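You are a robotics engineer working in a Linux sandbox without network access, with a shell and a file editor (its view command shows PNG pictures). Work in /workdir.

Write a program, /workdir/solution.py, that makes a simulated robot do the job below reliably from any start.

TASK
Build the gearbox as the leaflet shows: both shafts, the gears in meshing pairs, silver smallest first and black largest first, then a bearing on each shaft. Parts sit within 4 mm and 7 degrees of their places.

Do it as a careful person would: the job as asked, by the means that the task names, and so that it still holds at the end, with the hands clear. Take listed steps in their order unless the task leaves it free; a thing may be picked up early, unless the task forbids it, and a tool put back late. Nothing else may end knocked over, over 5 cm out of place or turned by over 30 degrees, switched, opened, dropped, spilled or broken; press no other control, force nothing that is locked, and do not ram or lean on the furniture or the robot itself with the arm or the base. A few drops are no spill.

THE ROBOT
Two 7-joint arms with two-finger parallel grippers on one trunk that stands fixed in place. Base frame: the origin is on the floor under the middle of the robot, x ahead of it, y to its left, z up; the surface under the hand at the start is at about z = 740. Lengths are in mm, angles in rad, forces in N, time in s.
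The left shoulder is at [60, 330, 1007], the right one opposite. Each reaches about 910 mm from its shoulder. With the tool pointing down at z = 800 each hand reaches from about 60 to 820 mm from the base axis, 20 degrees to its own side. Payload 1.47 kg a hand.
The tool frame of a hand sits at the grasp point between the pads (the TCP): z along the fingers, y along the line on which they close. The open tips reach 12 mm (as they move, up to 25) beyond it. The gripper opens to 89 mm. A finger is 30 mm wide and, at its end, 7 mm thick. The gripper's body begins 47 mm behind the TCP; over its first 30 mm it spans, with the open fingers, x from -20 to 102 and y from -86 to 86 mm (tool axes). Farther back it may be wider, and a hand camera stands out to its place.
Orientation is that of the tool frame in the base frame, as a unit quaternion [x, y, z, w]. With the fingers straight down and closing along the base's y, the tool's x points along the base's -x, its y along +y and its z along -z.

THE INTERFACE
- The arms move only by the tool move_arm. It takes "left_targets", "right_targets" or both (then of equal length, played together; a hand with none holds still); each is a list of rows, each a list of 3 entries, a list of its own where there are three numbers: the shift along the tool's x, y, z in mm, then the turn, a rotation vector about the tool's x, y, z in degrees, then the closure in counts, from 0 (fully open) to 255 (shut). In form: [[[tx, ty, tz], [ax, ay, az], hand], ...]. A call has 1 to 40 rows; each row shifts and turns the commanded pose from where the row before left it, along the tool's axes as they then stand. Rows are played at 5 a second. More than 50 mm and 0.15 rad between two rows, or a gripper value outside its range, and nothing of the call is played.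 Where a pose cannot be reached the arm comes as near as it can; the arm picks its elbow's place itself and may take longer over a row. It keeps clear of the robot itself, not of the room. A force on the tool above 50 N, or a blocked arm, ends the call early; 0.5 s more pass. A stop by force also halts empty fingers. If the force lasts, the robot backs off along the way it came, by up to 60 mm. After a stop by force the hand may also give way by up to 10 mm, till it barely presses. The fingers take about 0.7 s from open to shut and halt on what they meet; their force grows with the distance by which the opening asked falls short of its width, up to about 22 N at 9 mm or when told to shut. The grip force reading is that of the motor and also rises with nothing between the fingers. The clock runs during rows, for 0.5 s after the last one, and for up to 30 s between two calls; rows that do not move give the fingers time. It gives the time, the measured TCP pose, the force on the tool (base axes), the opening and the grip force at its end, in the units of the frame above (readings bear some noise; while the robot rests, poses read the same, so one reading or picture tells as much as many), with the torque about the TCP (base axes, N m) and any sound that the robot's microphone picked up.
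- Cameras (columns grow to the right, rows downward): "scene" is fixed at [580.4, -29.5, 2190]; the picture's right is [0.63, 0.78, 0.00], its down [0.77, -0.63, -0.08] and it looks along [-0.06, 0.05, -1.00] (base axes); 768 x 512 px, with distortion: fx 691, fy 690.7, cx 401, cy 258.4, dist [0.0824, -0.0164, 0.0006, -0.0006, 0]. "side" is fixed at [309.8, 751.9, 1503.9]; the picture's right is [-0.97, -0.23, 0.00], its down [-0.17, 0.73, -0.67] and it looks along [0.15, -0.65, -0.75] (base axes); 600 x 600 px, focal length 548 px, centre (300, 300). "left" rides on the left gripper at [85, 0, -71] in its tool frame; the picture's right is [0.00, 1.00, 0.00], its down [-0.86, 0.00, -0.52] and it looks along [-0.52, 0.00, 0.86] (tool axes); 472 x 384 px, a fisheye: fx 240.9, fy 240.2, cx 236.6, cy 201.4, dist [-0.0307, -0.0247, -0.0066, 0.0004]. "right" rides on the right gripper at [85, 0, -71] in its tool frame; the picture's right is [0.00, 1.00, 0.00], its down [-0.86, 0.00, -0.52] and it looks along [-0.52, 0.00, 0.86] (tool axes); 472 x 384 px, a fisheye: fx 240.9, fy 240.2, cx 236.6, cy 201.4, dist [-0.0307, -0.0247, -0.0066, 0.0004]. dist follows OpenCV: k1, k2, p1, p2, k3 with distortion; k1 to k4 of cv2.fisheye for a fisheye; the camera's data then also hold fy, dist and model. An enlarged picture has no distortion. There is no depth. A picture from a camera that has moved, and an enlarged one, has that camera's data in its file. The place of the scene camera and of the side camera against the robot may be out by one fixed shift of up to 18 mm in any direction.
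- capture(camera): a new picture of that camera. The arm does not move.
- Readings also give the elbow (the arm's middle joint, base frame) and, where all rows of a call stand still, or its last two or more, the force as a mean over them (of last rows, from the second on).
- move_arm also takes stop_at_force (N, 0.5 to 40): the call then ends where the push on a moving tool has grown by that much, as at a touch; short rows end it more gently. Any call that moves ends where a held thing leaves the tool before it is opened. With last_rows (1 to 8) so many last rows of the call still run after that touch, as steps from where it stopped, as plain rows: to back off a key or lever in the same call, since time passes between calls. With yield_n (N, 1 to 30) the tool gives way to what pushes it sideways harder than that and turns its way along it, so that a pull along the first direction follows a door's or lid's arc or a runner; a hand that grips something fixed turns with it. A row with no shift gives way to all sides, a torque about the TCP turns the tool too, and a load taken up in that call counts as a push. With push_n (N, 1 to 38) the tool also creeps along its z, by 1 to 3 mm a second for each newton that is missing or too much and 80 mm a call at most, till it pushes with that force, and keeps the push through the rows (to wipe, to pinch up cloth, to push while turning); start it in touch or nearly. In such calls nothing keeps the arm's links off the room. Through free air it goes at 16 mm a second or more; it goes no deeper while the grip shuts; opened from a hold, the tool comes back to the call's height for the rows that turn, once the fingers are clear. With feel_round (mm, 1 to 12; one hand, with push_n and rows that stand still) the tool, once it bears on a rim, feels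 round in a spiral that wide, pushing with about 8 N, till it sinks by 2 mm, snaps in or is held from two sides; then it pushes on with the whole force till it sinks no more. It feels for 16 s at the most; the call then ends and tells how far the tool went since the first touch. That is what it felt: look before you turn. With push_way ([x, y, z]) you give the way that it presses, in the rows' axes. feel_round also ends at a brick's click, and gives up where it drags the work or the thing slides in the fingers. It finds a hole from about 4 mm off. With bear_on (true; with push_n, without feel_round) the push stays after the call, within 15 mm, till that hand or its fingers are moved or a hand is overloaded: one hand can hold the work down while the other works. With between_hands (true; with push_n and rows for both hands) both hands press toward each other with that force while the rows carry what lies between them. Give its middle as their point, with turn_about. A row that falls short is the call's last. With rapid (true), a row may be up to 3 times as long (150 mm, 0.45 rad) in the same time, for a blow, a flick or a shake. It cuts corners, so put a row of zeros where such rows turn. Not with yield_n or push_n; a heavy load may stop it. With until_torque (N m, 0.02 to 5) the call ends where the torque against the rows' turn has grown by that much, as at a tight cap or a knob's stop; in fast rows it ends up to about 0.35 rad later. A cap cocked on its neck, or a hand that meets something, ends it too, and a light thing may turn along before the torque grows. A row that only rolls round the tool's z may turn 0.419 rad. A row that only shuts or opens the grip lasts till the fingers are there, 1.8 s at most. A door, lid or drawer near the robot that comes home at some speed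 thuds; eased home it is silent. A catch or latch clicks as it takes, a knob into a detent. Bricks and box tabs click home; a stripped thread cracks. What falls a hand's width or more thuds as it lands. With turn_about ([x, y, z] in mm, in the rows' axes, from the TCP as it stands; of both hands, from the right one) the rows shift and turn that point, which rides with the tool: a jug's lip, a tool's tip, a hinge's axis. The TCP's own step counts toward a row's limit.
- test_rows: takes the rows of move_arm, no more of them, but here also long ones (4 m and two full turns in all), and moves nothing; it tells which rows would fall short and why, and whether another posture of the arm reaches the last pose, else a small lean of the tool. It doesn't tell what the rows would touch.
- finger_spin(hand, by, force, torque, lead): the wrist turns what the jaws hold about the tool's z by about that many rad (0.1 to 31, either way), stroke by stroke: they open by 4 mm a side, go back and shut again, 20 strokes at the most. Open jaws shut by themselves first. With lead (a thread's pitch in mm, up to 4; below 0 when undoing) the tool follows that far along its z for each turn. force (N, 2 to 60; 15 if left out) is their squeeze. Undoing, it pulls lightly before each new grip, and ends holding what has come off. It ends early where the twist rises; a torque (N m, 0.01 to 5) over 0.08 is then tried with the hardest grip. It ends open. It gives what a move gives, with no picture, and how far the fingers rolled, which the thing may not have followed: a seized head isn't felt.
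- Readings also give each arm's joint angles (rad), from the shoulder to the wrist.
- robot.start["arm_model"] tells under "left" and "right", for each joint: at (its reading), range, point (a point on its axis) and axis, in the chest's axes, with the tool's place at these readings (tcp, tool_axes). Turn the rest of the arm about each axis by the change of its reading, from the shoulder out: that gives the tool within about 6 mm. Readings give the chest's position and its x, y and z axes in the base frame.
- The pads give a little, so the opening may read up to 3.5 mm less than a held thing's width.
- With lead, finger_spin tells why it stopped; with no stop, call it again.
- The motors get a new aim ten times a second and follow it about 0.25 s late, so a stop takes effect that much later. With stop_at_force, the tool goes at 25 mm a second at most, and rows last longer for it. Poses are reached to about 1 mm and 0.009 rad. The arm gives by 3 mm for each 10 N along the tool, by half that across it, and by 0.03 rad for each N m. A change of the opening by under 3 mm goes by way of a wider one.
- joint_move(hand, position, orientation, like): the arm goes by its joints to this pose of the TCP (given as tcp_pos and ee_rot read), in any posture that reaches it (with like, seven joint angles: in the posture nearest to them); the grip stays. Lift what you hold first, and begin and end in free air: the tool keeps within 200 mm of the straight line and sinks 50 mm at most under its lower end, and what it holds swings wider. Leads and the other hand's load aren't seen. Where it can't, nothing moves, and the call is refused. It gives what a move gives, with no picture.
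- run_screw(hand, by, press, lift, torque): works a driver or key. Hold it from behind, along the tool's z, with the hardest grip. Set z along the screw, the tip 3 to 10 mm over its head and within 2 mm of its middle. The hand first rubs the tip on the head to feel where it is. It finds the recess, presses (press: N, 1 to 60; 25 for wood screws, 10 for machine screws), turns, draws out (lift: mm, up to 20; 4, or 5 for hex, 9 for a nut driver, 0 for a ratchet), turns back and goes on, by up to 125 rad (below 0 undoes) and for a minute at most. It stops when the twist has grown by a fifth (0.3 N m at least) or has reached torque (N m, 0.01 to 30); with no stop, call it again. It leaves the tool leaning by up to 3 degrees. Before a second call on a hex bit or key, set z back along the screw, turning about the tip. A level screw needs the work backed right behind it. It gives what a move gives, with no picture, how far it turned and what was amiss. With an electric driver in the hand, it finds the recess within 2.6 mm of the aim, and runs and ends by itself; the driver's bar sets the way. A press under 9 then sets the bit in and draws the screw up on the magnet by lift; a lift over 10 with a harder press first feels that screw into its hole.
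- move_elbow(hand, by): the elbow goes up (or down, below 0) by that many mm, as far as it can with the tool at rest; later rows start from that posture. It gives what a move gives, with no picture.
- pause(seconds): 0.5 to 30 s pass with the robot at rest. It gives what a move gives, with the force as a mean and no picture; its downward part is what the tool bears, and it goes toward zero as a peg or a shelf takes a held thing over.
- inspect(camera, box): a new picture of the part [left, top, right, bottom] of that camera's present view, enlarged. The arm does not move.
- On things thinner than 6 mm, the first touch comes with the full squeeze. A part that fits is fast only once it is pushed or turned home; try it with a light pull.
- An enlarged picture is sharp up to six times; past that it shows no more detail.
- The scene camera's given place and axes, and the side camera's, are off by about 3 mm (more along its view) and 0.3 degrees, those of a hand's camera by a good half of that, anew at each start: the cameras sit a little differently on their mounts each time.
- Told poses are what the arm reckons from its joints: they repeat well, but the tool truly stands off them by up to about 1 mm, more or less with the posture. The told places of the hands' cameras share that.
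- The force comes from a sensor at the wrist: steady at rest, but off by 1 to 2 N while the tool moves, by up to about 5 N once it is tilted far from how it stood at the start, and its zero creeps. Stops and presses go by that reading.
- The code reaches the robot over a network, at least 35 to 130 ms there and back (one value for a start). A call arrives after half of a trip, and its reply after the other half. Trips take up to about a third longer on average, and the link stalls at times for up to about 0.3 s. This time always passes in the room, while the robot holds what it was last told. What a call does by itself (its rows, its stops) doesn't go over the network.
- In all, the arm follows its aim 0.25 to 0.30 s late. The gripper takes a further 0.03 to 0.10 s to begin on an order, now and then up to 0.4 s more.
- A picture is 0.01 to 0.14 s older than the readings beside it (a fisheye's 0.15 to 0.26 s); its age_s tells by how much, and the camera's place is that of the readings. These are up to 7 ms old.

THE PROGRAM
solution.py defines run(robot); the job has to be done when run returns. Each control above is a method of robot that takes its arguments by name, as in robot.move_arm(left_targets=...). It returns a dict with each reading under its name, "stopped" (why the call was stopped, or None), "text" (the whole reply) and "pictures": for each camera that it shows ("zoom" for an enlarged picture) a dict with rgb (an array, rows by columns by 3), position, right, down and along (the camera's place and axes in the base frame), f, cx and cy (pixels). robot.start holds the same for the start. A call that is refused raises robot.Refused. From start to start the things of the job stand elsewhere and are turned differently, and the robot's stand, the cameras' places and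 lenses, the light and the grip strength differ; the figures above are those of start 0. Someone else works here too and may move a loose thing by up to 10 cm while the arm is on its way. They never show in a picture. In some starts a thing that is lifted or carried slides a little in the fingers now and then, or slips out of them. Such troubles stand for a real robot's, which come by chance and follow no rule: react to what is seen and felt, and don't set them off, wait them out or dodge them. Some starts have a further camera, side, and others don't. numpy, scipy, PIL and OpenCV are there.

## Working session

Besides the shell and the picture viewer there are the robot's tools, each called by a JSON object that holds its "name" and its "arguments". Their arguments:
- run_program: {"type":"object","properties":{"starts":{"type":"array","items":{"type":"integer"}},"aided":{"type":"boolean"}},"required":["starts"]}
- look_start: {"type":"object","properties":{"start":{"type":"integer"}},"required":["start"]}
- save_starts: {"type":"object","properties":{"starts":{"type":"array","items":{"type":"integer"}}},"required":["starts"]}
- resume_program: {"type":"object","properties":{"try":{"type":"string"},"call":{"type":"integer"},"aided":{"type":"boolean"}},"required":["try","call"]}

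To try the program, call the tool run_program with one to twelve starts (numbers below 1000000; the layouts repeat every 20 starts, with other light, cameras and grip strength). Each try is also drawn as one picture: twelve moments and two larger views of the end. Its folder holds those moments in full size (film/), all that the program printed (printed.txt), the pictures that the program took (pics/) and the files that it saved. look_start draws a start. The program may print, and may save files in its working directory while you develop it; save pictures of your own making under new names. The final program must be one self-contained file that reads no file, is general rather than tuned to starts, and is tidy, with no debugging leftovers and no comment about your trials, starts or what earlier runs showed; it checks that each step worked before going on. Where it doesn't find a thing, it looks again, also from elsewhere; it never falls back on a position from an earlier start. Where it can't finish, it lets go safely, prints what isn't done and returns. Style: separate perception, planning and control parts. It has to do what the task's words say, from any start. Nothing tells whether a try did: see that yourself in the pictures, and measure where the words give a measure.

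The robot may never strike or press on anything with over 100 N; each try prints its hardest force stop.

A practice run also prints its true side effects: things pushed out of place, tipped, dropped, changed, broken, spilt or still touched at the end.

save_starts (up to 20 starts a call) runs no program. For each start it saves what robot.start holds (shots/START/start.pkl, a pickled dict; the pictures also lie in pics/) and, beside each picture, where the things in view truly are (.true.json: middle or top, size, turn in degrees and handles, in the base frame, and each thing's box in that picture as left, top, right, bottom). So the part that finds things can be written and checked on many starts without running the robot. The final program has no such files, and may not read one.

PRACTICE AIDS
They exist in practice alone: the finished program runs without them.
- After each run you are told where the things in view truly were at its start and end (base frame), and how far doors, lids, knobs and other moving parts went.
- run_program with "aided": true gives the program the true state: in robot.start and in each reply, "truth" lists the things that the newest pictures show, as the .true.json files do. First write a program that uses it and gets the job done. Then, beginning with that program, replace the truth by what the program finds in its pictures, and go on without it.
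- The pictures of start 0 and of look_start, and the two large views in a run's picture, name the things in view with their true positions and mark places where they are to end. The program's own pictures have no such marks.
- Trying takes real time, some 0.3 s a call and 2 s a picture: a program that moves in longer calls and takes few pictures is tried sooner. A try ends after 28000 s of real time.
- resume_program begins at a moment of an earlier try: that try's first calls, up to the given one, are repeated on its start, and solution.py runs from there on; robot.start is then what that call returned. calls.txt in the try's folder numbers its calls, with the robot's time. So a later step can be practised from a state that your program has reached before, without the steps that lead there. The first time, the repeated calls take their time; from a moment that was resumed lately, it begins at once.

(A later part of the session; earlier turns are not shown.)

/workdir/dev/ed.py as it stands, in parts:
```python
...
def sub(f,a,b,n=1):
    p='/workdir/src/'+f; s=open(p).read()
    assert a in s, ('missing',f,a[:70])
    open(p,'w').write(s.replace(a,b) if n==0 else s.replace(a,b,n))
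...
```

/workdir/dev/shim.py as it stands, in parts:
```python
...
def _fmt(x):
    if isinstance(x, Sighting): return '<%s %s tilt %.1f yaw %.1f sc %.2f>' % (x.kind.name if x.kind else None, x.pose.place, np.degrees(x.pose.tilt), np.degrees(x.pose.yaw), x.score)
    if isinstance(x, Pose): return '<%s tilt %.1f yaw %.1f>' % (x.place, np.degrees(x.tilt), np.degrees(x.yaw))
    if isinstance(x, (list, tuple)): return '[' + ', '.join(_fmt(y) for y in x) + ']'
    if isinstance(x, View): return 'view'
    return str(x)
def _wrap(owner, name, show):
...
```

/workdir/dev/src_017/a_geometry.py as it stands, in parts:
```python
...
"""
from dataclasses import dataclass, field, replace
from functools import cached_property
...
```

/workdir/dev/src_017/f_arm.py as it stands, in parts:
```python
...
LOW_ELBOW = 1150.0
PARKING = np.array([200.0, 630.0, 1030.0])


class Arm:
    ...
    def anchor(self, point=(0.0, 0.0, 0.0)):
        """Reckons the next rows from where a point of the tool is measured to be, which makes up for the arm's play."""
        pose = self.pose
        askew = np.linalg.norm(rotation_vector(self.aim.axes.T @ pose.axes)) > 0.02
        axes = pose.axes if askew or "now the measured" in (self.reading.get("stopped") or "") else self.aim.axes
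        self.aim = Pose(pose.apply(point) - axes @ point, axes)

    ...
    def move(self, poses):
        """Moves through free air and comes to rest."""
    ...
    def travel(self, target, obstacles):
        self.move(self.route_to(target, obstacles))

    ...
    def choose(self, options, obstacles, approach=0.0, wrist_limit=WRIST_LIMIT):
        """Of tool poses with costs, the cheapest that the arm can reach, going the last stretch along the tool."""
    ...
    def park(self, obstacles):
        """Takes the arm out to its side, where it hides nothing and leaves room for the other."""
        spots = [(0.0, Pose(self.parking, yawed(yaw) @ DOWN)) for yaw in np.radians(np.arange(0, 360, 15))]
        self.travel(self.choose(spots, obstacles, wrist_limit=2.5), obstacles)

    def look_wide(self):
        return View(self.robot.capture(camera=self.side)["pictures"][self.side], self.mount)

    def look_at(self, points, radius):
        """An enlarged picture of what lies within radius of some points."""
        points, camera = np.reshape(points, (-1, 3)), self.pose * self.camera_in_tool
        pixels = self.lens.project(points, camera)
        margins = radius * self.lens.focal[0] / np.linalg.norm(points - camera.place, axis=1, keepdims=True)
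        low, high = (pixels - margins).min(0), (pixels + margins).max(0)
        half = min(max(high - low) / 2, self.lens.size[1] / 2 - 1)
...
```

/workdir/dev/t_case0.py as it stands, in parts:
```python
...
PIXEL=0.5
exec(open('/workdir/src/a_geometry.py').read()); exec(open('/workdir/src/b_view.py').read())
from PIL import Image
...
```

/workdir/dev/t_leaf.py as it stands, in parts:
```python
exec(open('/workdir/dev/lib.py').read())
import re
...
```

```bash
cd /workdir; cp -r src dev/src_020; cat > /tmp/p.py <<'EOF'
import sys; sys.path.insert(0,'/workdir/dev')
from ed import *
sub('f_arm.py','PARKING = np.array([200.0, 630.0, 1030.0])\n','PARKING = np.array([200.0, 630.0, 1030.0])\nPARKED_JOINTS = [-1.1, -0.5, 0.0, 2.3, 0.0, 1.3]\n')
sub('f_arm.py','''        self.travel(self.choose(spots, obstacles, wrist_limit=2.5), obstacles)
''','''        self.travel(self.choose(spots, obstacles, wrist_limit=2.5), obstacles)
        self.unwind()

    def unwind(self):
        """Puts the parked arm back into its roomiest posture, from which it strays with every move."""
        position, orientation, joints = (self.reading[f"{self.side}_{name}"] for name in ("tcp_pos", "ee_rot", "joint angles"))
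        with suppress(self.robot.Refused):
            self.reading = self.robot.joint_move(hand=self.side, position=list(position), orientation=list(orientation),
                                                 like=[*PARKED_JOINTS, joints[6]])
            self.anchor()
''')
sub('a_geometry.py','from dataclasses import','from contextlib import suppress\nfrom dataclasses import')
EOF
python3 /tmp/p.py; cat >> dev/shim.py <<'EOF'
_wrap(Arm, 'unwind', lambda r, a: 't%.0f %s j %s el %d %s' % (a.reading['time'], _fmt(a.aim), ' '.join('%.1f' % q for q in a.reading[a.side + '_joint angles']), a.reading[a.side + '_elbow'][2], a.reading['text'][:100].replace('\n', ' ')))
EOF
dev/build.sh; cat src/b_view.py src/c_case.py
```

```text
2044 solution.py


# =============================================================================
# Perception
# =============================================================================

class View:
    """A picture with its camera. `mount` corrects the camera's told pose."""

    def __init__(self, picture, mount=None):
        self.picture = picture
        told = Pose(np.array(picture["position"], float),
                    np.column_stack([picture["right"], picture["down"], picture["along"]]))
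        self.camera = told * mount if mount else told
        self.rgb = np.ascontiguousarray(picture["rgb"], np.uint8)
        self.size = np.array(self.rgb.shape[1::-1])
        self.focal = np.array([picture["f"], picture.get("fy", picture["f"])])
        self.centre = np.array([picture["cx"], picture["cy"]]) - 0.5
        self.fields = {}

    @cached_property
    def tones(self):
        return np.log(self.rgb + np.float32(25.0))

    @cached_property
    def light(self):
        return cv2.GaussianBlur((self.rgb / np.float32(255.0)) ** 2.2, (0, 0), 0.7)

    def project(self, points, camera=None):
        x, y, z = np.moveaxis((camera or self.camera).local(points), -1, 0)
        model, k = self.picture.get("model"), self.picture.get("dist")
        if model == "fisheye":
            radius = np.hypot(x, y) + 1e-9
            angle = np.minimum(np.arctan2(radius, z), 1.4)
            scale = angle * np.polyval([k[3], k[2], k[1], k[0], 1.0], angle ** 2) / radius
            x, y = x * scale, y * scale
        else:
            x, y = x / np.maximum(z, 1e-3), y / np.maximum(z, 1e-3)
            if k is not None:
                square = np.minimum(x * x + y * y, 1.5)
                scale = np.polyval([k[4], k[1], k[0], 1.0], square)
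                x, y = (x * scale + 2 * k[2] * x * y + k[3] * (square + 2 * x * x),
                        y * scale + 2 * k[3] * x * y + k[2] * (square + 2 * y * y))
        return np.stack([x, y], -1) * self.focal + self.centre

    def inside(self, pixels, margin=2.0):
        return np.all((pixels >= margin) & (pixels <= self.size - 1 - margin), axis=-1)

    def scale_at(self, point):
        """Pixels to the mm, across the line of sight."""
        across = unit(np.cross(point - self.camera.place, self.camera.axes[:, 1]))
        return float(np.linalg.norm(self.project(point + across) - self.project(point)))

    def slide(self, point, z):
        """The point at height z that is seen in the same direction."""
        ray = point - self.camera.place
        return self.camera.place + ray * (z - self.camera.place[2]) / ray[2]

    def edge_field(self, blur):
        blur = max(0.75, round(blur * 4) / 4)
        if blur not in self.fields:
            self.fields[blur] = edge_field(self.tones, blur)
        return self.fields[blur]


def gradients(tones, blur):
    smooth = cv2.GaussianBlur(tones, (0, 0), blur)
    return [cv2.Sobel(smooth, cv2.CV_32F, dx, 1 - dx, scale=blur / 8) for dx in (1, 0)]


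def edge_field(tones, blur):
    """Twice the direction of the gradient, as a complex number: of length 1 on a clear edge, else near 0."""
    right, down = gradients(tones, blur)
    energy = (right ** 2 + down ** 2).sum(-1)
    return ((right + 1j * down) ** 2).sum(-1) / (energy + 4.0 * np.median(energy[::4, ::4]) + 3e-4)


def sample(image, pixels):
    """The image's values at an array of pixel positions of any shape."""
    flat = pixels.reshape(-1, 2).astype(np.float32)
    padded = np.resize(flat, (-(-len(flat) // 1024), 1024, 2))
    values = cv2.remap(image, padded, None, cv2.INTER_LINEAR, borderMode=cv2.BORDER_REPLICATE)
    return values.reshape((-1,) + image.shape[2:])[:len(flat)].reshape(pixels.shape[:-1] + image.shape[2:])


def project_edges(view, edges, pose):
    """The pixels of edge samples, and the normals of the edges in the picture."""
    pixels = view.project(pose.apply(edges[:, :3]))
    along = unit(view.project(pose.apply(edges[:, :3] + 0.05 * edges[:, 3:])) - pixels + 1e-9)
    return pixels, along[:, ::-1] * [-1.0, 1.0]


def match_edges(view, edges, poses, blur, span=0.0):
    """Slides the edge samples, at each pose, up to span mm about in the picture.

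    Returns for each pose how well they then lie on the picture's edges (1 at best), and the shifted pose.
    """
    scale = view.scale_at(poses[0].place)
    field = np.pad(view.edge_field(blur * scale), 1)
    stride = max(1, int(1.3 * blur * scale))
    steps = stride * np.arange(-round(span * scale / stride), round(span * scale / stride) + 1)
    shifts = np.stack(np.meshgrid(steps, steps), -1).reshape(-1, 2)
    results = []
    for pose in poses:
        pixels, normals = project_edges(view, edges, pose)
        cells = np.clip(np.rint(pixels).astype(int) + 1 + shifts[:, None], 0, view.size + 1)
        scores = (field[cells[..., 1], cells[..., 0]] @ (normals @ [1, -1j]) ** 2).real / len(edges)
        results.append((float(scores.max()), shifts[scores.argmax()], pose))
    across = np.linalg.pinv((view.project(poses[0].place + np.eye(3)) - view.project(poses[0].place)).T)
    return [(score, Pose(pose.place + across @ shift, pose.axes)) for score, shift, pose in results]


def best_of(results):
    return max(results, key=lambda result: result[0])


def nearest_edges(view, pixels, normals, reach):
    """For each pixel, how far along its normal the best edge lies, and a weight for it."""
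    steps = np.arange(-reach - 1.0, reach + 1.01, 0.5)
    profile = sample(view.light, pixels[:, None] + steps[:, None] * normals[:, None])
    level = profile.mean((1, 2)) + 0.01
    slope = np.linalg.norm(profile[:, 2:] - profile[:, :-2], axis=-1) / level[:, None]
    left, middle, right = slope[:, :-2], slope[:, 1:-1], slope[:, 2:]
    steps = steps[2:-2]
    peaks = np.where((middle >= left) & (middle > right), middle / (middle + 0.5), 0.0)
    rows = np.arange(len(pixels))
    best = np.argmax(peaks * np.exp(-0.7 * (steps / reach) ** 2), axis=1)
    left, middle, right = left[rows, best], middle[rows, best], right[rows, best]
    between = np.clip(0.5 * (left - right) / np.minimum(left - 2 * middle + right, -1e-6), -0.5, 0.5)
    weights = np.clip(peaks[rows, best] * 4.0 - 0.3, 0.0, 1.0) * view.inside(pixels, reach + 2)
    return steps[best] + 0.5 * between, weights


def fit_edges(sights, state, spread, reaches):
    """Finds the parameters that lay the edge samples on the pictures' edges.

    sights: pairs of a view and its edge samples. state(parameters, view) gives the thing's pose and
    the camera's. spread: how far each parameter may plausibly be from zero. reaches: how far, in
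    pixels, the edges are sought in each round. Returns the parameters and the share of samples that fit.
    """
    spread = np.asarray(spread, float)
    values = np.zeros(len(spread))

    def pixels_at(parameters):
        parts = []
        for view, edges in sights:
            pose, camera = state(parameters, view)
            parts.append(view.project(pose.apply(edges[:, :3]), camera))
        return np.vstack(parts)

    share = 0.0
    for reach in reaches:
        pixels, normals, offsets, weights = pixels_at(values), [], [], []
        for (view, edges), own in zip(sights, np.split(pixels, np.cumsum([len(e) for _, e in sights]))):
            normals.append(project_edges(view, edges, state(values, view)[0])[1])
            offset, weight = nearest_edges(view, own, normals[-1], reach)
            offsets.append(offset)
            weights.append(weight)
        normals, offsets, weights = np.vstack(normals), np.hstack(offsets), np.hstack(weights)
        jacobian = np.column_stack([np.sum((pixels_at(values + step) - pixels) * normals, 1) / 1e-3
                                    for step in np.diag(spread * 1e-3)])
        step, trust = np.zeros(len(spread)), weights
        for _ in range(5):
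            step = np.linalg.solve((jacobian.T * trust) @ jacobian + 3.0 * np.eye(len(spread)),
                                   (jacobian.T * trust) @ offsets - 3.0 * values / spread)
            misses = offsets - jacobian @ step
            trust = weights / (1.0 + (misses / (0.25 * reach)) ** 2) ** 2
        values = values + step * spread
        share = float(np.mean(weights * (np.abs(misses) < 0.8)))
    return values, share


def refine(sights, pose, spread, reaches=(4, 3, 2, 2, 1.5), frame=np.eye(3)):
    """Fits a pose; spread gives the freedom of its shift along, and its turn about, the frame's axes."""
    def state(values, view):
        return pose.moved(frame @ values[:3], frame @ values[3:]), None

    values, share = fit_edges(sights, state, np.maximum(spread, 1e-6), reaches)
    return state(values, None)[0], share


class Map:
    """Pictures laid flat on the plane at height z; where they overlap, the later one counts."""

    def __init__(self, views, low, high, z, step=1.0):
        self.views, self.step = views, step
        xs, ys = np.arange(low[0], high[0], step), np.arange(low[1], high[1], step)
        self.points = np.stack(np.broadcast_arrays(xs[:, None], ys[None, :], z), -1).astype(np.float32)
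        self.source = np.full(self.points.shape[:2], -1)
        self.tones = np.zeros(self.points.shape, np.float32)
        depth = np.full(self.source.shape, -np.inf)
        for index, view in enumerate(views):
            pixels = view.project(self.points).astype(np.float32)
            room = np.minimum(pixels, view.size - 1 - pixels).min(-1)
            room = np.where(room > 1, np.minimum(room, 60) + view.focal[0] / 30, -np.inf)
            mask = room > depth
            self.tones[mask] = sample(view.tones, pixels[mask])
            self.source[mask], depth[mask] = index, room[mask]
        seen = self.source >= 0
        if seen.any():
            self.tones[~seen] = np.median(self.tones[seen], axis=0)

    def filtered(self, image, kernel):
        return cv2.filter2D(image, -1, kernel.astype(np.float32), borderType=cv2.BORDER_REPLICATE)

    def offsets(self, radius):
        steps = np.arange(-round(radius / self.step), round(radius / self.step) + 1) * self.step
        return steps[None, :] + 1j * steps[:, None]

    def ring_mean(self, image, inner, outer):
        distance = np.abs(self.offsets(outer))
        kernel = (distance >= inner) & (distance <= outer)
        return self.filtered(image, kernel / kernel.sum())

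    def rough(self):
        """1 where a sharp edge runs, 0 on plain wood or on the table."""
        blur = max(0.7, 0.7 / self.step)
        slope = np.sqrt(sum((part ** 2).sum(-1) for part in gradients(self.tones, blur)))
        return np.clip(slope / 0.05 - 1.0, 0.0, 1.0)

    def peaks(self, score, spacing, count, floor):
        """The cells of the best local maxima."""
        top = (score == maximum_filter(score, int(2 * spacing / self.step) + 1)) & (score > floor) & (self.source >= 0)
        return sorted(zip(*np.nonzero(top)), key=lambda cell: -score[cell])[:count]

    def view_at(self, cell):
        return self.views[self.source[cell]]


CRANK_CENTRE = (-87.6, 0.0)
BOLT_HOLES = [(85.6, 0.0)] + [(x, side * y) for side in (-1, 1)
                              for x, y in ((-131.5, 27.95), (-83.65, 52.85), (-11.95, 54.8), (53.75, 54.8))]


def case_edges(seats):
    """The case's edges about the main seat, x toward the lay seat; seats: those that are still bare."""
    rim = RIM_Z - SEAT_Z
    edges = [circle(radius, 0.0, CRANK_CENTRE, spacing=2.5) for radius in (14.2, 21.45)]
    edges += [circle(radius, 0.0, (seat * SEAT_SPACING, 0.0), spacing=2.0) for seat in seats for radius in (8.8, 13.15)]
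    for hole in BOLT_HOLES:
        outward = bearing_of(np.subtract(hole, CRANK_CENTRE if hole[0] < -50 else (np.clip(hole[0], -5, 47), 0.0)))
        edges += [circle(2.8, rim, hole, spacing=1.6), circle(7.0, rim, hole, outward - 1.3, outward + 1.3, 2.0)]
    edges += [line((-2.0, y, rim), (43.0, y, rim), 3.0) for y in (-54.8, -48.8, 48.8, 54.8)]
    return np.vstack(edges)


def find_case(views, low, high, seats):
    """Finds the case by the dark ring of its crank bearing. Returns its pose, or None."""
    chart = Map(views, low, high, SEAT_Z, 1.5)
    grey = chart.tones.mean(-1)
    rings = np.minimum(chart.ring_mean(grey, 10.5, 13.5), chart.ring_mean(grey, 22.5, 26.0))
    edges, best, best_share = case_edges(seats), None, 0.3
    for cell in chart.peaks(rings - chart.ring_mean(grey, 15.5, 20.0), 15, 5, 0.1):
        point, view = chart.points[cell].astype(float), chart.view_at(cell)
        poses = [Pose(point - CRANK_CENTRE[0] * heading(yaw), yawed(yaw)) for yaw in np.radians(np.arange(0, 360, 1.5))]
        pose = best_of(match_edges(view, edges, poses, 1.2))[1]
        pose, share = refine([(view, edges)], pose, [3.0, 3.0, 5.0, 0.0, 0.0, 0.05])
        if share > best_share:
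            best, best_share = pose, share
    return best


def calibrate(views, near, seats):
    """The error of a hand camera's mount, from views of the case with the wrist at several turns.

    Returns the mount's correction and the case's pose, or None if the views do not agree.
    """
    found = [(view, find_case([view], near - 150, near + 150, seats)) for view in views]
    found = [(view, pose) for view, pose in found if pose]
    if len(found) < 2:
        return None
    rows = np.vstack([np.hstack([view.camera.axes, -np.eye(3)[:, :2]]) for view, _ in found])
    rough = np.linalg.lstsq(rows, np.hstack([SEAT_Z * UP - pose.place for _, pose in found]), rcond=None)[0]
    case = Pose(at_height(rough[3:], SEAT_Z), found[0][1].axes)

    def state(values, view):
        mount = Pose(rough[:3] + values[:3], turn(values[3:6]))
        return case.moved([values[6], values[7], 0.0], [0.0, 0.0, values[8]]), view.camera * mount

    sights = [(view, case_edges(seats)) for view, _ in found]
    values, share = fit_edges(sights, state, [2, 2, 2, 0.005, 0.005, 0.005, 2, 2, 0.02], (3, 2, 1.5, 1.5))
    mount = Pose(rough[:3] + values[:3], turn(values[3:6]))
    if share < 0.4 or np.linalg.norm(mount.place) > 10.0:
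        return None
    return mount, state(values, found[0][0])[0]
```

```bash
cd /workdir; cat src/d_parts.py
```

```text
@dataclass(eq=False)
class Sighting:
    """A part where it was seen. Its kind is None if that isn't known; a fallen part may lie in any attitude."""
    kind: object
    pose: Pose
    score: float
    close_up: bool = False
    fallen: bool = False

    @property
    def middle(self):
        return self.pose.apply(self.kind.middle) if self.kind else self.pose.place

    def coincides(self, other):
        return flat_distance(self.middle, other.middle) < 16.0


def sights_of(view, kind, pose):
    return [(view, kind.edges(pose, view.camera.place))]


def facing(view, pose):
    """The pose of a round part, rolled so that its x is on the camera's side."""
    return Pose(pose.place, pose.axes @ yawed(bearing_of(pose.local(view.camera.place))))


def tooth_pattern(view, wheel, pose):
    """How clearly the gear's number of teeth shows (0 to 1), and the pose turned so that x meets a tooth.

    The flat crest of each tooth has the colour of the gear's face, whatever lies behind it.
    """
    angles = np.linspace(0.0, 2 * np.pi, 16 * wheel.teeth, endpoint=False)

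    def ring(radius, z):
        return sample(view.tones, view.project(pose.apply(radius * heading(angles) + z * UP)))

    root, hub = wheel.teeth - 2.5, wheel.outline[0][0]
    face = ring(root - 1.2, 5.0) if root > hub + 3.0 else ring(hub - 1.5, 7.0)
    unlike = np.mean([np.abs(ring(root + out, 5.0) - face).mean(-1) for out in (0.8, 1.4, 2.0)], axis=0)
    likeness = np.exp(-unlike / (np.median(unlike) + 0.02))
    wave = np.mean((likeness - likeness.mean()) * np.exp(1j * wheel.teeth * angles)) / (likeness.std() + 0.02)
    return min(1.0, 1.6 * abs(wave)), Pose(pose.place, pose.axes @ yawed(np.angle(wave) / wheel.teeth))


def seal_redness(view, pose):
    """How clearly a bearing's red seal shows against its steel races, from 0 to 1."""
    def redness(radius):
        tones = sample(view.tones, view.project(pose.apply(circle(radius, 5.0)[:, :3])))
        return tones[:, 0] - tones[:, 1:].mean(-1)

    return float(np.clip(np.percentile(redness(11.0), 25) - np.median(redness(14.6)), 0.0, 0.25) / 0.25)


def shade_match(view, kind, points, divide):
    """1 if the grey level at the points is on the part's side of the divide between black and silver, else less."""
    excess = np.median(sample(view.rgb, view.project(points)).mean(-1)) - divide
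    return 1.0 - 0.45 * np.clip((excess if kind.black else -excess) / 30.0, 0.0, 1.0)


def edge_score(view, kind, pose, span=0.0):
    return max(0.0, match_edges(*sights_of(view, kind, pose)[0], [pose], 0.2, span)[0][0])


def judge(view, kind, pose):
    score = edge_score(view, kind, pose)
    if isinstance(kind, Shaft):
        score *= score * shade_match(view, kind, pose.apply(np.outer(np.arange(10.0, 70.0, 3.0), UP)), 90.0)
    elif kind is BEARING:
        score *= seal_redness(view, pose)
    else:
        clarity, pose = tooth_pattern(view, kind, pose)
        hub_face = pose.apply(circle(kind.outline[0][0] - 1.5, kind.top)[:, :3])
        score = np.sqrt(score * clarity) * shade_match(view, kind, hub_face, 110.0)
    return Sighting(kind, pose, float(score))


def match_part(view, kind, poses, blur, span):
    """Scores and shifted poses, the best first."""
    poses = [facing(view, pose) for pose in poses]
    edges = kind.edges(poses[0], view.camera.place, max(2.0, 2.5 * blur))
    return sorted(match_edges(view, edges, poses, blur, span), key=lambda match: -match[0])


def polish(view, kind, pose, freedom, frame):
    reaches = np.linspace(max(1.5, view.scale_at(pose.place)), 1.5, 5)
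    return refine(sights_of(view, kind, pose), pose, freedom, reaches, frame)[0]


def recognise(view, guesses, span, freedom=(3.0, 3.0, 4.0, 0.15, 0.15, 0.15), frame=np.eye(3), tries=6):
    """The best fitting one of the guesses, which map kinds to poses that may be span mm off."""
    rough = [(score * 0.85 ** rank, kind, pose) for kind, poses in guesses.items()
             for rank, (score, pose) in enumerate(match_part(view, kind, poses, 0.45, span)[:tries])]
    return surest([judge(view, kind, polish(view, kind, pose, freedom, frame))
                   for _, kind, pose in sorted(rough, key=lambda match: -match[0])[:tries]])


def surest(sightings):
    """The best sighting. A face looks much the same leaning either way from the camera, so the flatter wins a tie."""
    return max(sightings, key=lambda sighting: sighting.score * (1.0 - 0.12 * sighting.pose.tilt))


def distinct(sightings):
    """The sightings without those that a surer one at the same place rules out."""
    ranked = sorted(sightings, key=lambda sighting: (sighting.kind is None, -sighting.score))
    return [sighting for index, sighting in enumerate(ranked) if not any(map(sighting.coincides, ranked[:index]))]


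def leans(tilt, count):
    return [tilt * heading(way) for way in np.linspace(0.0, 2 * np.pi, count, endpoint=False)]


def see_again(view, sighting, span):
    """A closer fit of a part that is thought to lie within span mm of where it was seen."""
    kind, pose = sighting.kind, sighting.pose
    swings = [pose.swung(sighting.middle, pose.axes @ lean) for lean in leans(min(0.18, 3.0 / kind.extent), 6)]
    return recognise(view, {kind: [pose] + swings}, span, tries=4)


def resting_poses(view, point, kind, floors):
    """The ways in which a part may rest on one of the floors, if its bore or collar is seen at point."""
    if isinstance(kind, Shaft):
        return [Pose(view.slide(point, HOLDER_Z + COLLAR_THICKNESS) - COLLAR_THICKNESS * UP)]
    rests = [(floor + kind.top, np.eye(3)) for floor in floors]
    rests += [(floors[0] + kind.top + 5.0, turn(lean)) for lean in leans(0.3, 8) + leans(0.55, 12)]
    return [Pose(view.slide(point, z + kind.top * axes[2, 2]) - kind.top * axes[:, 2], axes) for z, axes in rests]


def identify(view, point, kinds, floors, span):
    """Which of the kinds lies within span mm of the line of sight through point, and how."""
    first = recognise(view, {kind: resting_poses(view, point, kind, floors) for kind in kinds}, span)
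    return surest([first, see_again(view, first, 1.5)])


class Scanner:
    """Matches edge samples at every spot of a picture at once.

    The picture about a point is redrawn as by a stereographic lens, in which a thing looks alike everywhere.
    """
    SCALE = 1.7

    def __init__(self, view, point, radius, margin):
        eye = view.camera.place
        self.camera = Pose(eye, turn(rotation_between(UP, unit(point - eye))))
        self.distance, self.size = np.linalg.norm(point - eye), cv2.getOptimalDFTSize(int(2 * (radius + margin) * self.SCALE))
        x, y = np.meshgrid(*[(np.arange(self.size) - self.size // 2) / (2 * self.SCALE * self.distance)] * 2)
        self.rays = unit(np.stack([2 * x, 2 * y, 1.0 - x * x - y * y], -1))
        self.near_middle = 2 * self.distance * np.hypot(x, y) < radius
        pixels = view.project(self.camera.apply(self.rays))
        tones = sample(cv2.GaussianBlur(view.tones, (0, 0), 0.3 * view.scale_at(point) / self.SCALE), pixels)
        field = edge_field(tones, 0.9) * view.inside(pixels)
        self.spectrum = cv2.dft(np.dstack([field.real, field.imag]))

    def correlate(self, places, directions):
        """The match at every spot, for edge samples given as complex numbers."""
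        kernel = np.zeros((self.size, self.size), np.complex64)
        np.add.at(kernel, (np.rint(places.imag).astype(int), np.rint(places.real).astype(int)), -directions ** 2 / len(places))
        product = cv2.mulSpectrums(self.spectrum, cv2.dft(np.dstack([kernel.real, kernel.imag])), 0, conjB=True)
        return cv2.idft(product, flags=cv2.DFT_SCALE)[..., 0]

    def best_poses(self, kind, slant, rolls, distances):
        """The three best spots for a part seen at this slant, each with its best roll and distance."""
        axes = turn([0.0, np.pi - slant, 0.0])
        pose = Pose(self.distance * UP - axes @ kind.middle, axes)
        edges = kind.edges(self.camera * pose, self.camera.place, 1.5)
        ends = [pose.apply(edges[:, :3] + step * edges[:, 3:]) for step in (0.0, 0.05)]
        start, end = (points[:, :2] @ [1.0, 1.0j] / points[:, 2] * self.SCALE * self.distance for points in ends)
        trials = [(roll, distance) for roll in rolls for distance in distances]
        best, which = np.zeros(self.near_middle.shape, np.float32), np.zeros(self.near_middle.shape, int)
        for index, (roll, distance) in enumerate(trials):
            score = self.correlate(start * np.exp(1j * roll) * self.distance / distance, np.exp(1j * (roll + np.angle(end - start))))
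            which[score > best] = index
            np.maximum(best, score, out=best)
        peaks = zip(*np.nonzero((best == maximum_filter(best, 15)) & (best > 0.0) & self.near_middle))
        for cell in sorted(peaks, key=lambda cell: -best[cell])[:3]:
            roll, distance = trials[which[cell]]
            attitude = turn(rotation_between(UP, self.rays[cell])) @ yawed(roll) @ axes
            yield self.camera * Pose(distance * self.rays[cell] - attitude @ kind.middle, attitude)


def hunt(view, kind, point, radius, heights):
    """Guesses for a part in any attitude, its middle about a point and between two heights; the best come first."""
    scanner, guesses = Scanner(view, point, radius, kind.extent), []
    far, near = (np.linalg.norm(view.slide(point, z) - view.camera.place) for z in heights)
    distances = np.geomspace(near, far, 1 + int(17.0 * np.log(far / near)))
    for slant, sweep_width in kind.slants():
        rolls = np.linspace(0.0, 2 * np.pi, 1 + int(4.0 * sweep_width), endpoint=False)
        for pose in scanner.best_poses(kind, slant, rolls, distances):
            pose = polish(view, kind, pose, [2.0, 2.0, 8.0, 0.1, 0.1, 0.1], scanner.camera.axes)
            guesses.append(Sighting(kind, pose, edge_score(view, kind, pose), close_up=True, fallen=True))
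    return sorted(guesses, key=lambda guess: -guess.score)


def triangulate(views, source, guess):
    """A guess from the source view, fitted to all views. Its score is the least that enough of them give it."""
    kind, pose = guess.kind, guess.pose
    views = [view for view in views if view.inside(view.project(guess.middle)) and kind.shows_to(pose, view.camera.place)]
    if len(views) < kind.witnesses:
        return replace(guess, score=0.0)
    poses = [pose.moved(way * unit(guess.middle - source.camera.place)) for way in np.arange(-24.0, 24.1, 2.0)]
    matches = [match_edges(view, kind.edges(pose, view.camera.place, 2.5), poses, 0.6, 1.0) for view in views]
    pose = poses[np.sum([[score for score, _ in match] for match in matches], axis=0).argmax()]
    for reaches in ((5, 4, 3), (3, 2, 1.5, 1.5)):
        sights = [(view, kind.edges(pose, view.camera.place)) for view in views]
        pose = refine(sights, pose, [2.0, 2.0, 2.0, 0.08, 0.08, 0.08], reaches)[0]
    scores = sorted(edge_score(view, kind, pose, 0.4) for view in views)
    return replace(guess, pose=kind.face_up(pose), score=scores[-kind.witnesses])


def settled(view, sighting, floors):
    """The sighting made exact by what holds for a thing at rest: it lies flat or it leans, on a floor."""
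    kind, pose = sighting.kind, sighting.pose
    sights, turning, rest = sights_of(view, kind, pose), [0.05, 0.05, 0.05], kind.resting_axis(pose.axis)
    if np.linalg.norm(rest - pose.axis) < (min(0.2, 3.0 / kind.radius) if rest is UP else 0.07):
        pose, turning = pose.swung(sighting.middle, rotation_between(pose.axis, rest)), [0.0, 0.0, 0.05]
        pose = refine(sights, pose, [2.0, 2.0, 4.0] + turning, (2, 1.5, 1.5))[0]
    heights = np.array(floors) + kind.depth(pose.axis)
    if isinstance(kind, Shaft) and rest is UP:
        heights = np.array([HOLDER_Z, SEAT_Z])
    z = heights[np.argmin(np.abs(heights - pose.place[2]))]
    if abs(z - pose.place[2]) < 3.5:
        pose = refine(sights, Pose(view.slide(pose.place, z), pose.axes), [2.0, 2.0, 0.0] + turning, (2, 1.5))[0]
    return replace(sighting, pose=pose)


def tooth_phase(view, sighting):
    """A gear's pose with x exactly on a tooth, from the outlines of the teeth's crests in a close-up."""
    teeth, crests = sighting.kind.teeth, []
    for tooth in np.linspace(0.0, 2 * np.pi, teeth, endpoint=False):
        for side in (-1, 1):
            ends = np.array([[teeth - 2.1, 0.58 * side, 5.0], [teeth + 0.1, 0.38 * side, 5.0]]) @ yawed(tooth).T
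            crests.append(line(*ends, 0.5))
    poses = [sighting.pose * Pose(np.zeros(3), yawed(phase / teeth)) for phase in np.radians(np.arange(0, 360, 10))]
    return best_of(match_edges(view, np.vstack(crests), poses, 0.15))[1]


def see_held(view, tool, kind, held):
    """The part between the fingers, which may have slid down or swung from the pose held in the tool."""
    expected, pads = tool * held, tool.apply([0.0, 0.0, 14.0])

    def search(swings, freedom):
        poses = [expected.moved(-slide * UP).swung(pads, swing * tool.axes[:, 1])
                 for swing in swings for slide in np.arange(-3.0, kind.most_slide, 3.0)]
        return recognise(view, {kind: poses}, 3.0, [2.0, 1.5, 3.0, 0.005, freedom, 0.0], tool.axes)

    straight = search([0.0, -0.02, 0.02], 0.01) if isinstance(kind, Shaft) else search([0.0], 0.0)
    swung = search(np.outer([0.05, 0.09, 0.14, 0.22, 0.32, 0.45], [-1.0, 1.0]).ravel(), 0.05)
    if swung.score > 1.25 * straight.score + 0.05:
        return swung
    ray, offset = unit(straight.pose.place - view.camera.place), straight.pose.place - expected.place
    trust = ray / np.array([0.5, 0.5, kind.most_slide / 3.0]) ** 2
    along = -(trust @ offset) / (trust @ ray + (1.0 if isinstance(kind, Shaft) else 0.16))
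    return replace(straight, pose=straight.pose.moved(along * ray))


def see_fitted(view, step, case):
    """The step's part on its seat's axis, at whatever height it has stopped."""
    rises = np.arange(0.0, 22.0 if isinstance(step.kind, Shaft) else STACK_TOP + 10.0 - step.z, 2.5)
    poses = [Pose(step.place_in(case) + rise * UP) for rise in rises]
    return recognise(view, {step.kind: poses}, 1.0, [0.5, 0.5, 3.0, 0.02, 0.02, 0.0])


def clutter(chart):
    """How densely edges of several directions lie about each cell of a map."""
    field = edge_field(chart.tones, 0.7 / chart.step)
    clear = field / (np.abs(field) + 1e-6) * chart.rough()
    straight = np.hypot(chart.ring_mean(clear.real.copy(), 0, 13), chart.ring_mean(clear.imag.copy(), 0, 13))
    return chart.ring_mean(np.abs(clear), 0, 13) - straight


def find_spots(chart, count):
    """Small lone things on a map: for each its point, its view, how well it is ringed as a bore is, and its score."""
    field, offsets = edge_field(chart.tones, 0.7 / chart.step), chart.offsets(15.0)
    radii = np.abs(offsets) + 1e-6
    kernel = (offsets / radii) ** 2 / radii * ((radii > 4.5) & (radii < 14.5))
    kernel /= np.abs(kernel).sum()
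    ringed = chart.filtered(field.real.copy(), kernel.real) + chart.filtered(field.imag.copy(), kernel.imag)
    busy = clutter(chart)
    score = np.maximum(ringed, 0.0) + busy - 1.5 * chart.ring_mean(busy, 40, 50)
    return [(chart.points[cell].astype(float), chart.view_at(cell), float(ringed[cell]), float(score[cell]))
            for cell in chart.peaks(score, 14.0, count, 0.3)]


def find_changes(before, now, count):
    """Where something has turned up on a map since it had the tones before: the points and their scores."""
    change = cv2.GaussianBlur(now.tones - before, (0, 0), 1.5 / now.step)
    for source in np.unique(now.source):
        change[now.source == source] -= np.median(change[now.source == source], axis=0)
    changed = np.clip(np.linalg.norm(change, axis=-1) / 0.2 - 0.5, 0.0, 1.0)
    score = now.ring_mean(changed * now.ring_mean(now.rough(), 0, 3), 0, 14)
    return [(now.points[cell].astype(float), float(score[cell])) for cell in now.peaks(score, 35.0, count, 0.08)]


def find_leaflet(view, low, high):
    """The middle of the standing leaflet's foot, with x the way that it leans; None if it isn't seen."""
    chart = Map([view], low, high, TABLE_Z, 3.0)
    field, offsets, feet = edge_field(chart.tones, 1.0), chart.offsets(LEAFLET_HALF_WIDTH + 60.0), []
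    for yaw in np.radians(np.arange(-80, 81, 1.5)):
        turned = offsets * np.exp(1j * yaw)
        foot = (np.abs(turned.imag) < 3.0) * np.sign(LEAFLET_HALF_WIDTH - np.abs(turned.real))
        score = chart.filtered(-(field * np.exp(2j * yaw)).real.astype(np.float32), foot / np.abs(foot).sum())
        feet += [(score[cell], Pose(chart.points[cell].astype(float), yawed(yaw))) for cell in chart.peaks(score, 30, 2, 0.15)]
    corners = [(x, side * LEAFLET_HALF_WIDTH, z) for x, z, side in
               ((0.0, 0.0, -1), (0.0, 0.0, 1), (*LEAFLET_TOP, 1), (*LEAFLET_TOP, -1))]
    outline = np.vstack([line(corners[index - 1], corners[index], 8.0) for index in range(4)])
    sheet = np.linspace(*np.reshape(corners, (2, 2, 3)).mean(1), 12)[1:-1, None] + np.outer(np.linspace(-195, 195, 20), [0, 1, 0])
    grey, matches = view.tones.mean(-1), []
    for _, foot in sorted(feet, key=lambda found: -found[0])[:30]:
        for score, pose in match_edges(view, outline, [foot.moved(y * foot.axes[:, 1]) for y in (0, -50, 50)], 2.5, 25.0):
            pixels = view.project(pose.apply(sheet))
            seen = view.inside(pixels)
            paper = np.mean(sample(grey, pixels)[seen] > np.median(grey[::8, ::8]) + 0.2) if seen.any() else 0.0
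            matches.append((score * min(paper, 0.5) / (0.3 + 0.2 * seen.mean()), pose))
    if not matches or best_of(matches)[0] < 0.4:
        return None
    pose = best_of(matches)[1]
    return Pose(view.slide(pose.place, TABLE_Z), pose.axes)


def open_ground(view, centre, radius, floor, part=None):
    """A function that tells how much of the ground under some points shows edges other than the part's.

    What lies beyond a long straight edge, as seen from the part, may be a ledge and counts as well.
    """
    chart = Map([view], centre - radius, centre + radius, floor, 0.7)
    rough = np.where(chart.source >= 0, chart.rough(), 0.3).astype(np.float32)

    def cells(points):
        return ((points[..., :2] - chart.points[0, 0, :2]) / chart.step)[..., ::-1]

    if part:
        rims = np.vstack([circle(radius + 2.5, z)[:, :3] for radius, z in part.kind.outline])
        outline = np.array([view.slide(point, floor) for point in part.pose.apply(rims)])
        cv2.fillConvexPoly(rough, cv2.convexHull(np.rint(cells(outline)).astype(np.int32)), 0.0)
        edges = (rough > 0.6).astype(np.uint8)
        for _ in range(5):
            lines = cv2.HoughLines(edges, 1.0, np.pi / 180, int(55.0 / chart.step))
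            if lines is None:
                break
            distance, normal = lines[0, 0, 0], heading(lines[0, 0, 1])[:2]
            beyond = (cells(chart.points) @ normal - distance) * np.sign(distance - cells(part.middle) @ normal)
            rough[beyond > 0.0] = np.maximum(rough[beyond > 0.0], 0.6)
            edges[np.abs(beyond) < 5.0] = 0
    rough = cv2.GaussianBlur(rough, (0, 0), 2.0)
    return lambda points: float(sample(rough, cells(points)).mean())
```

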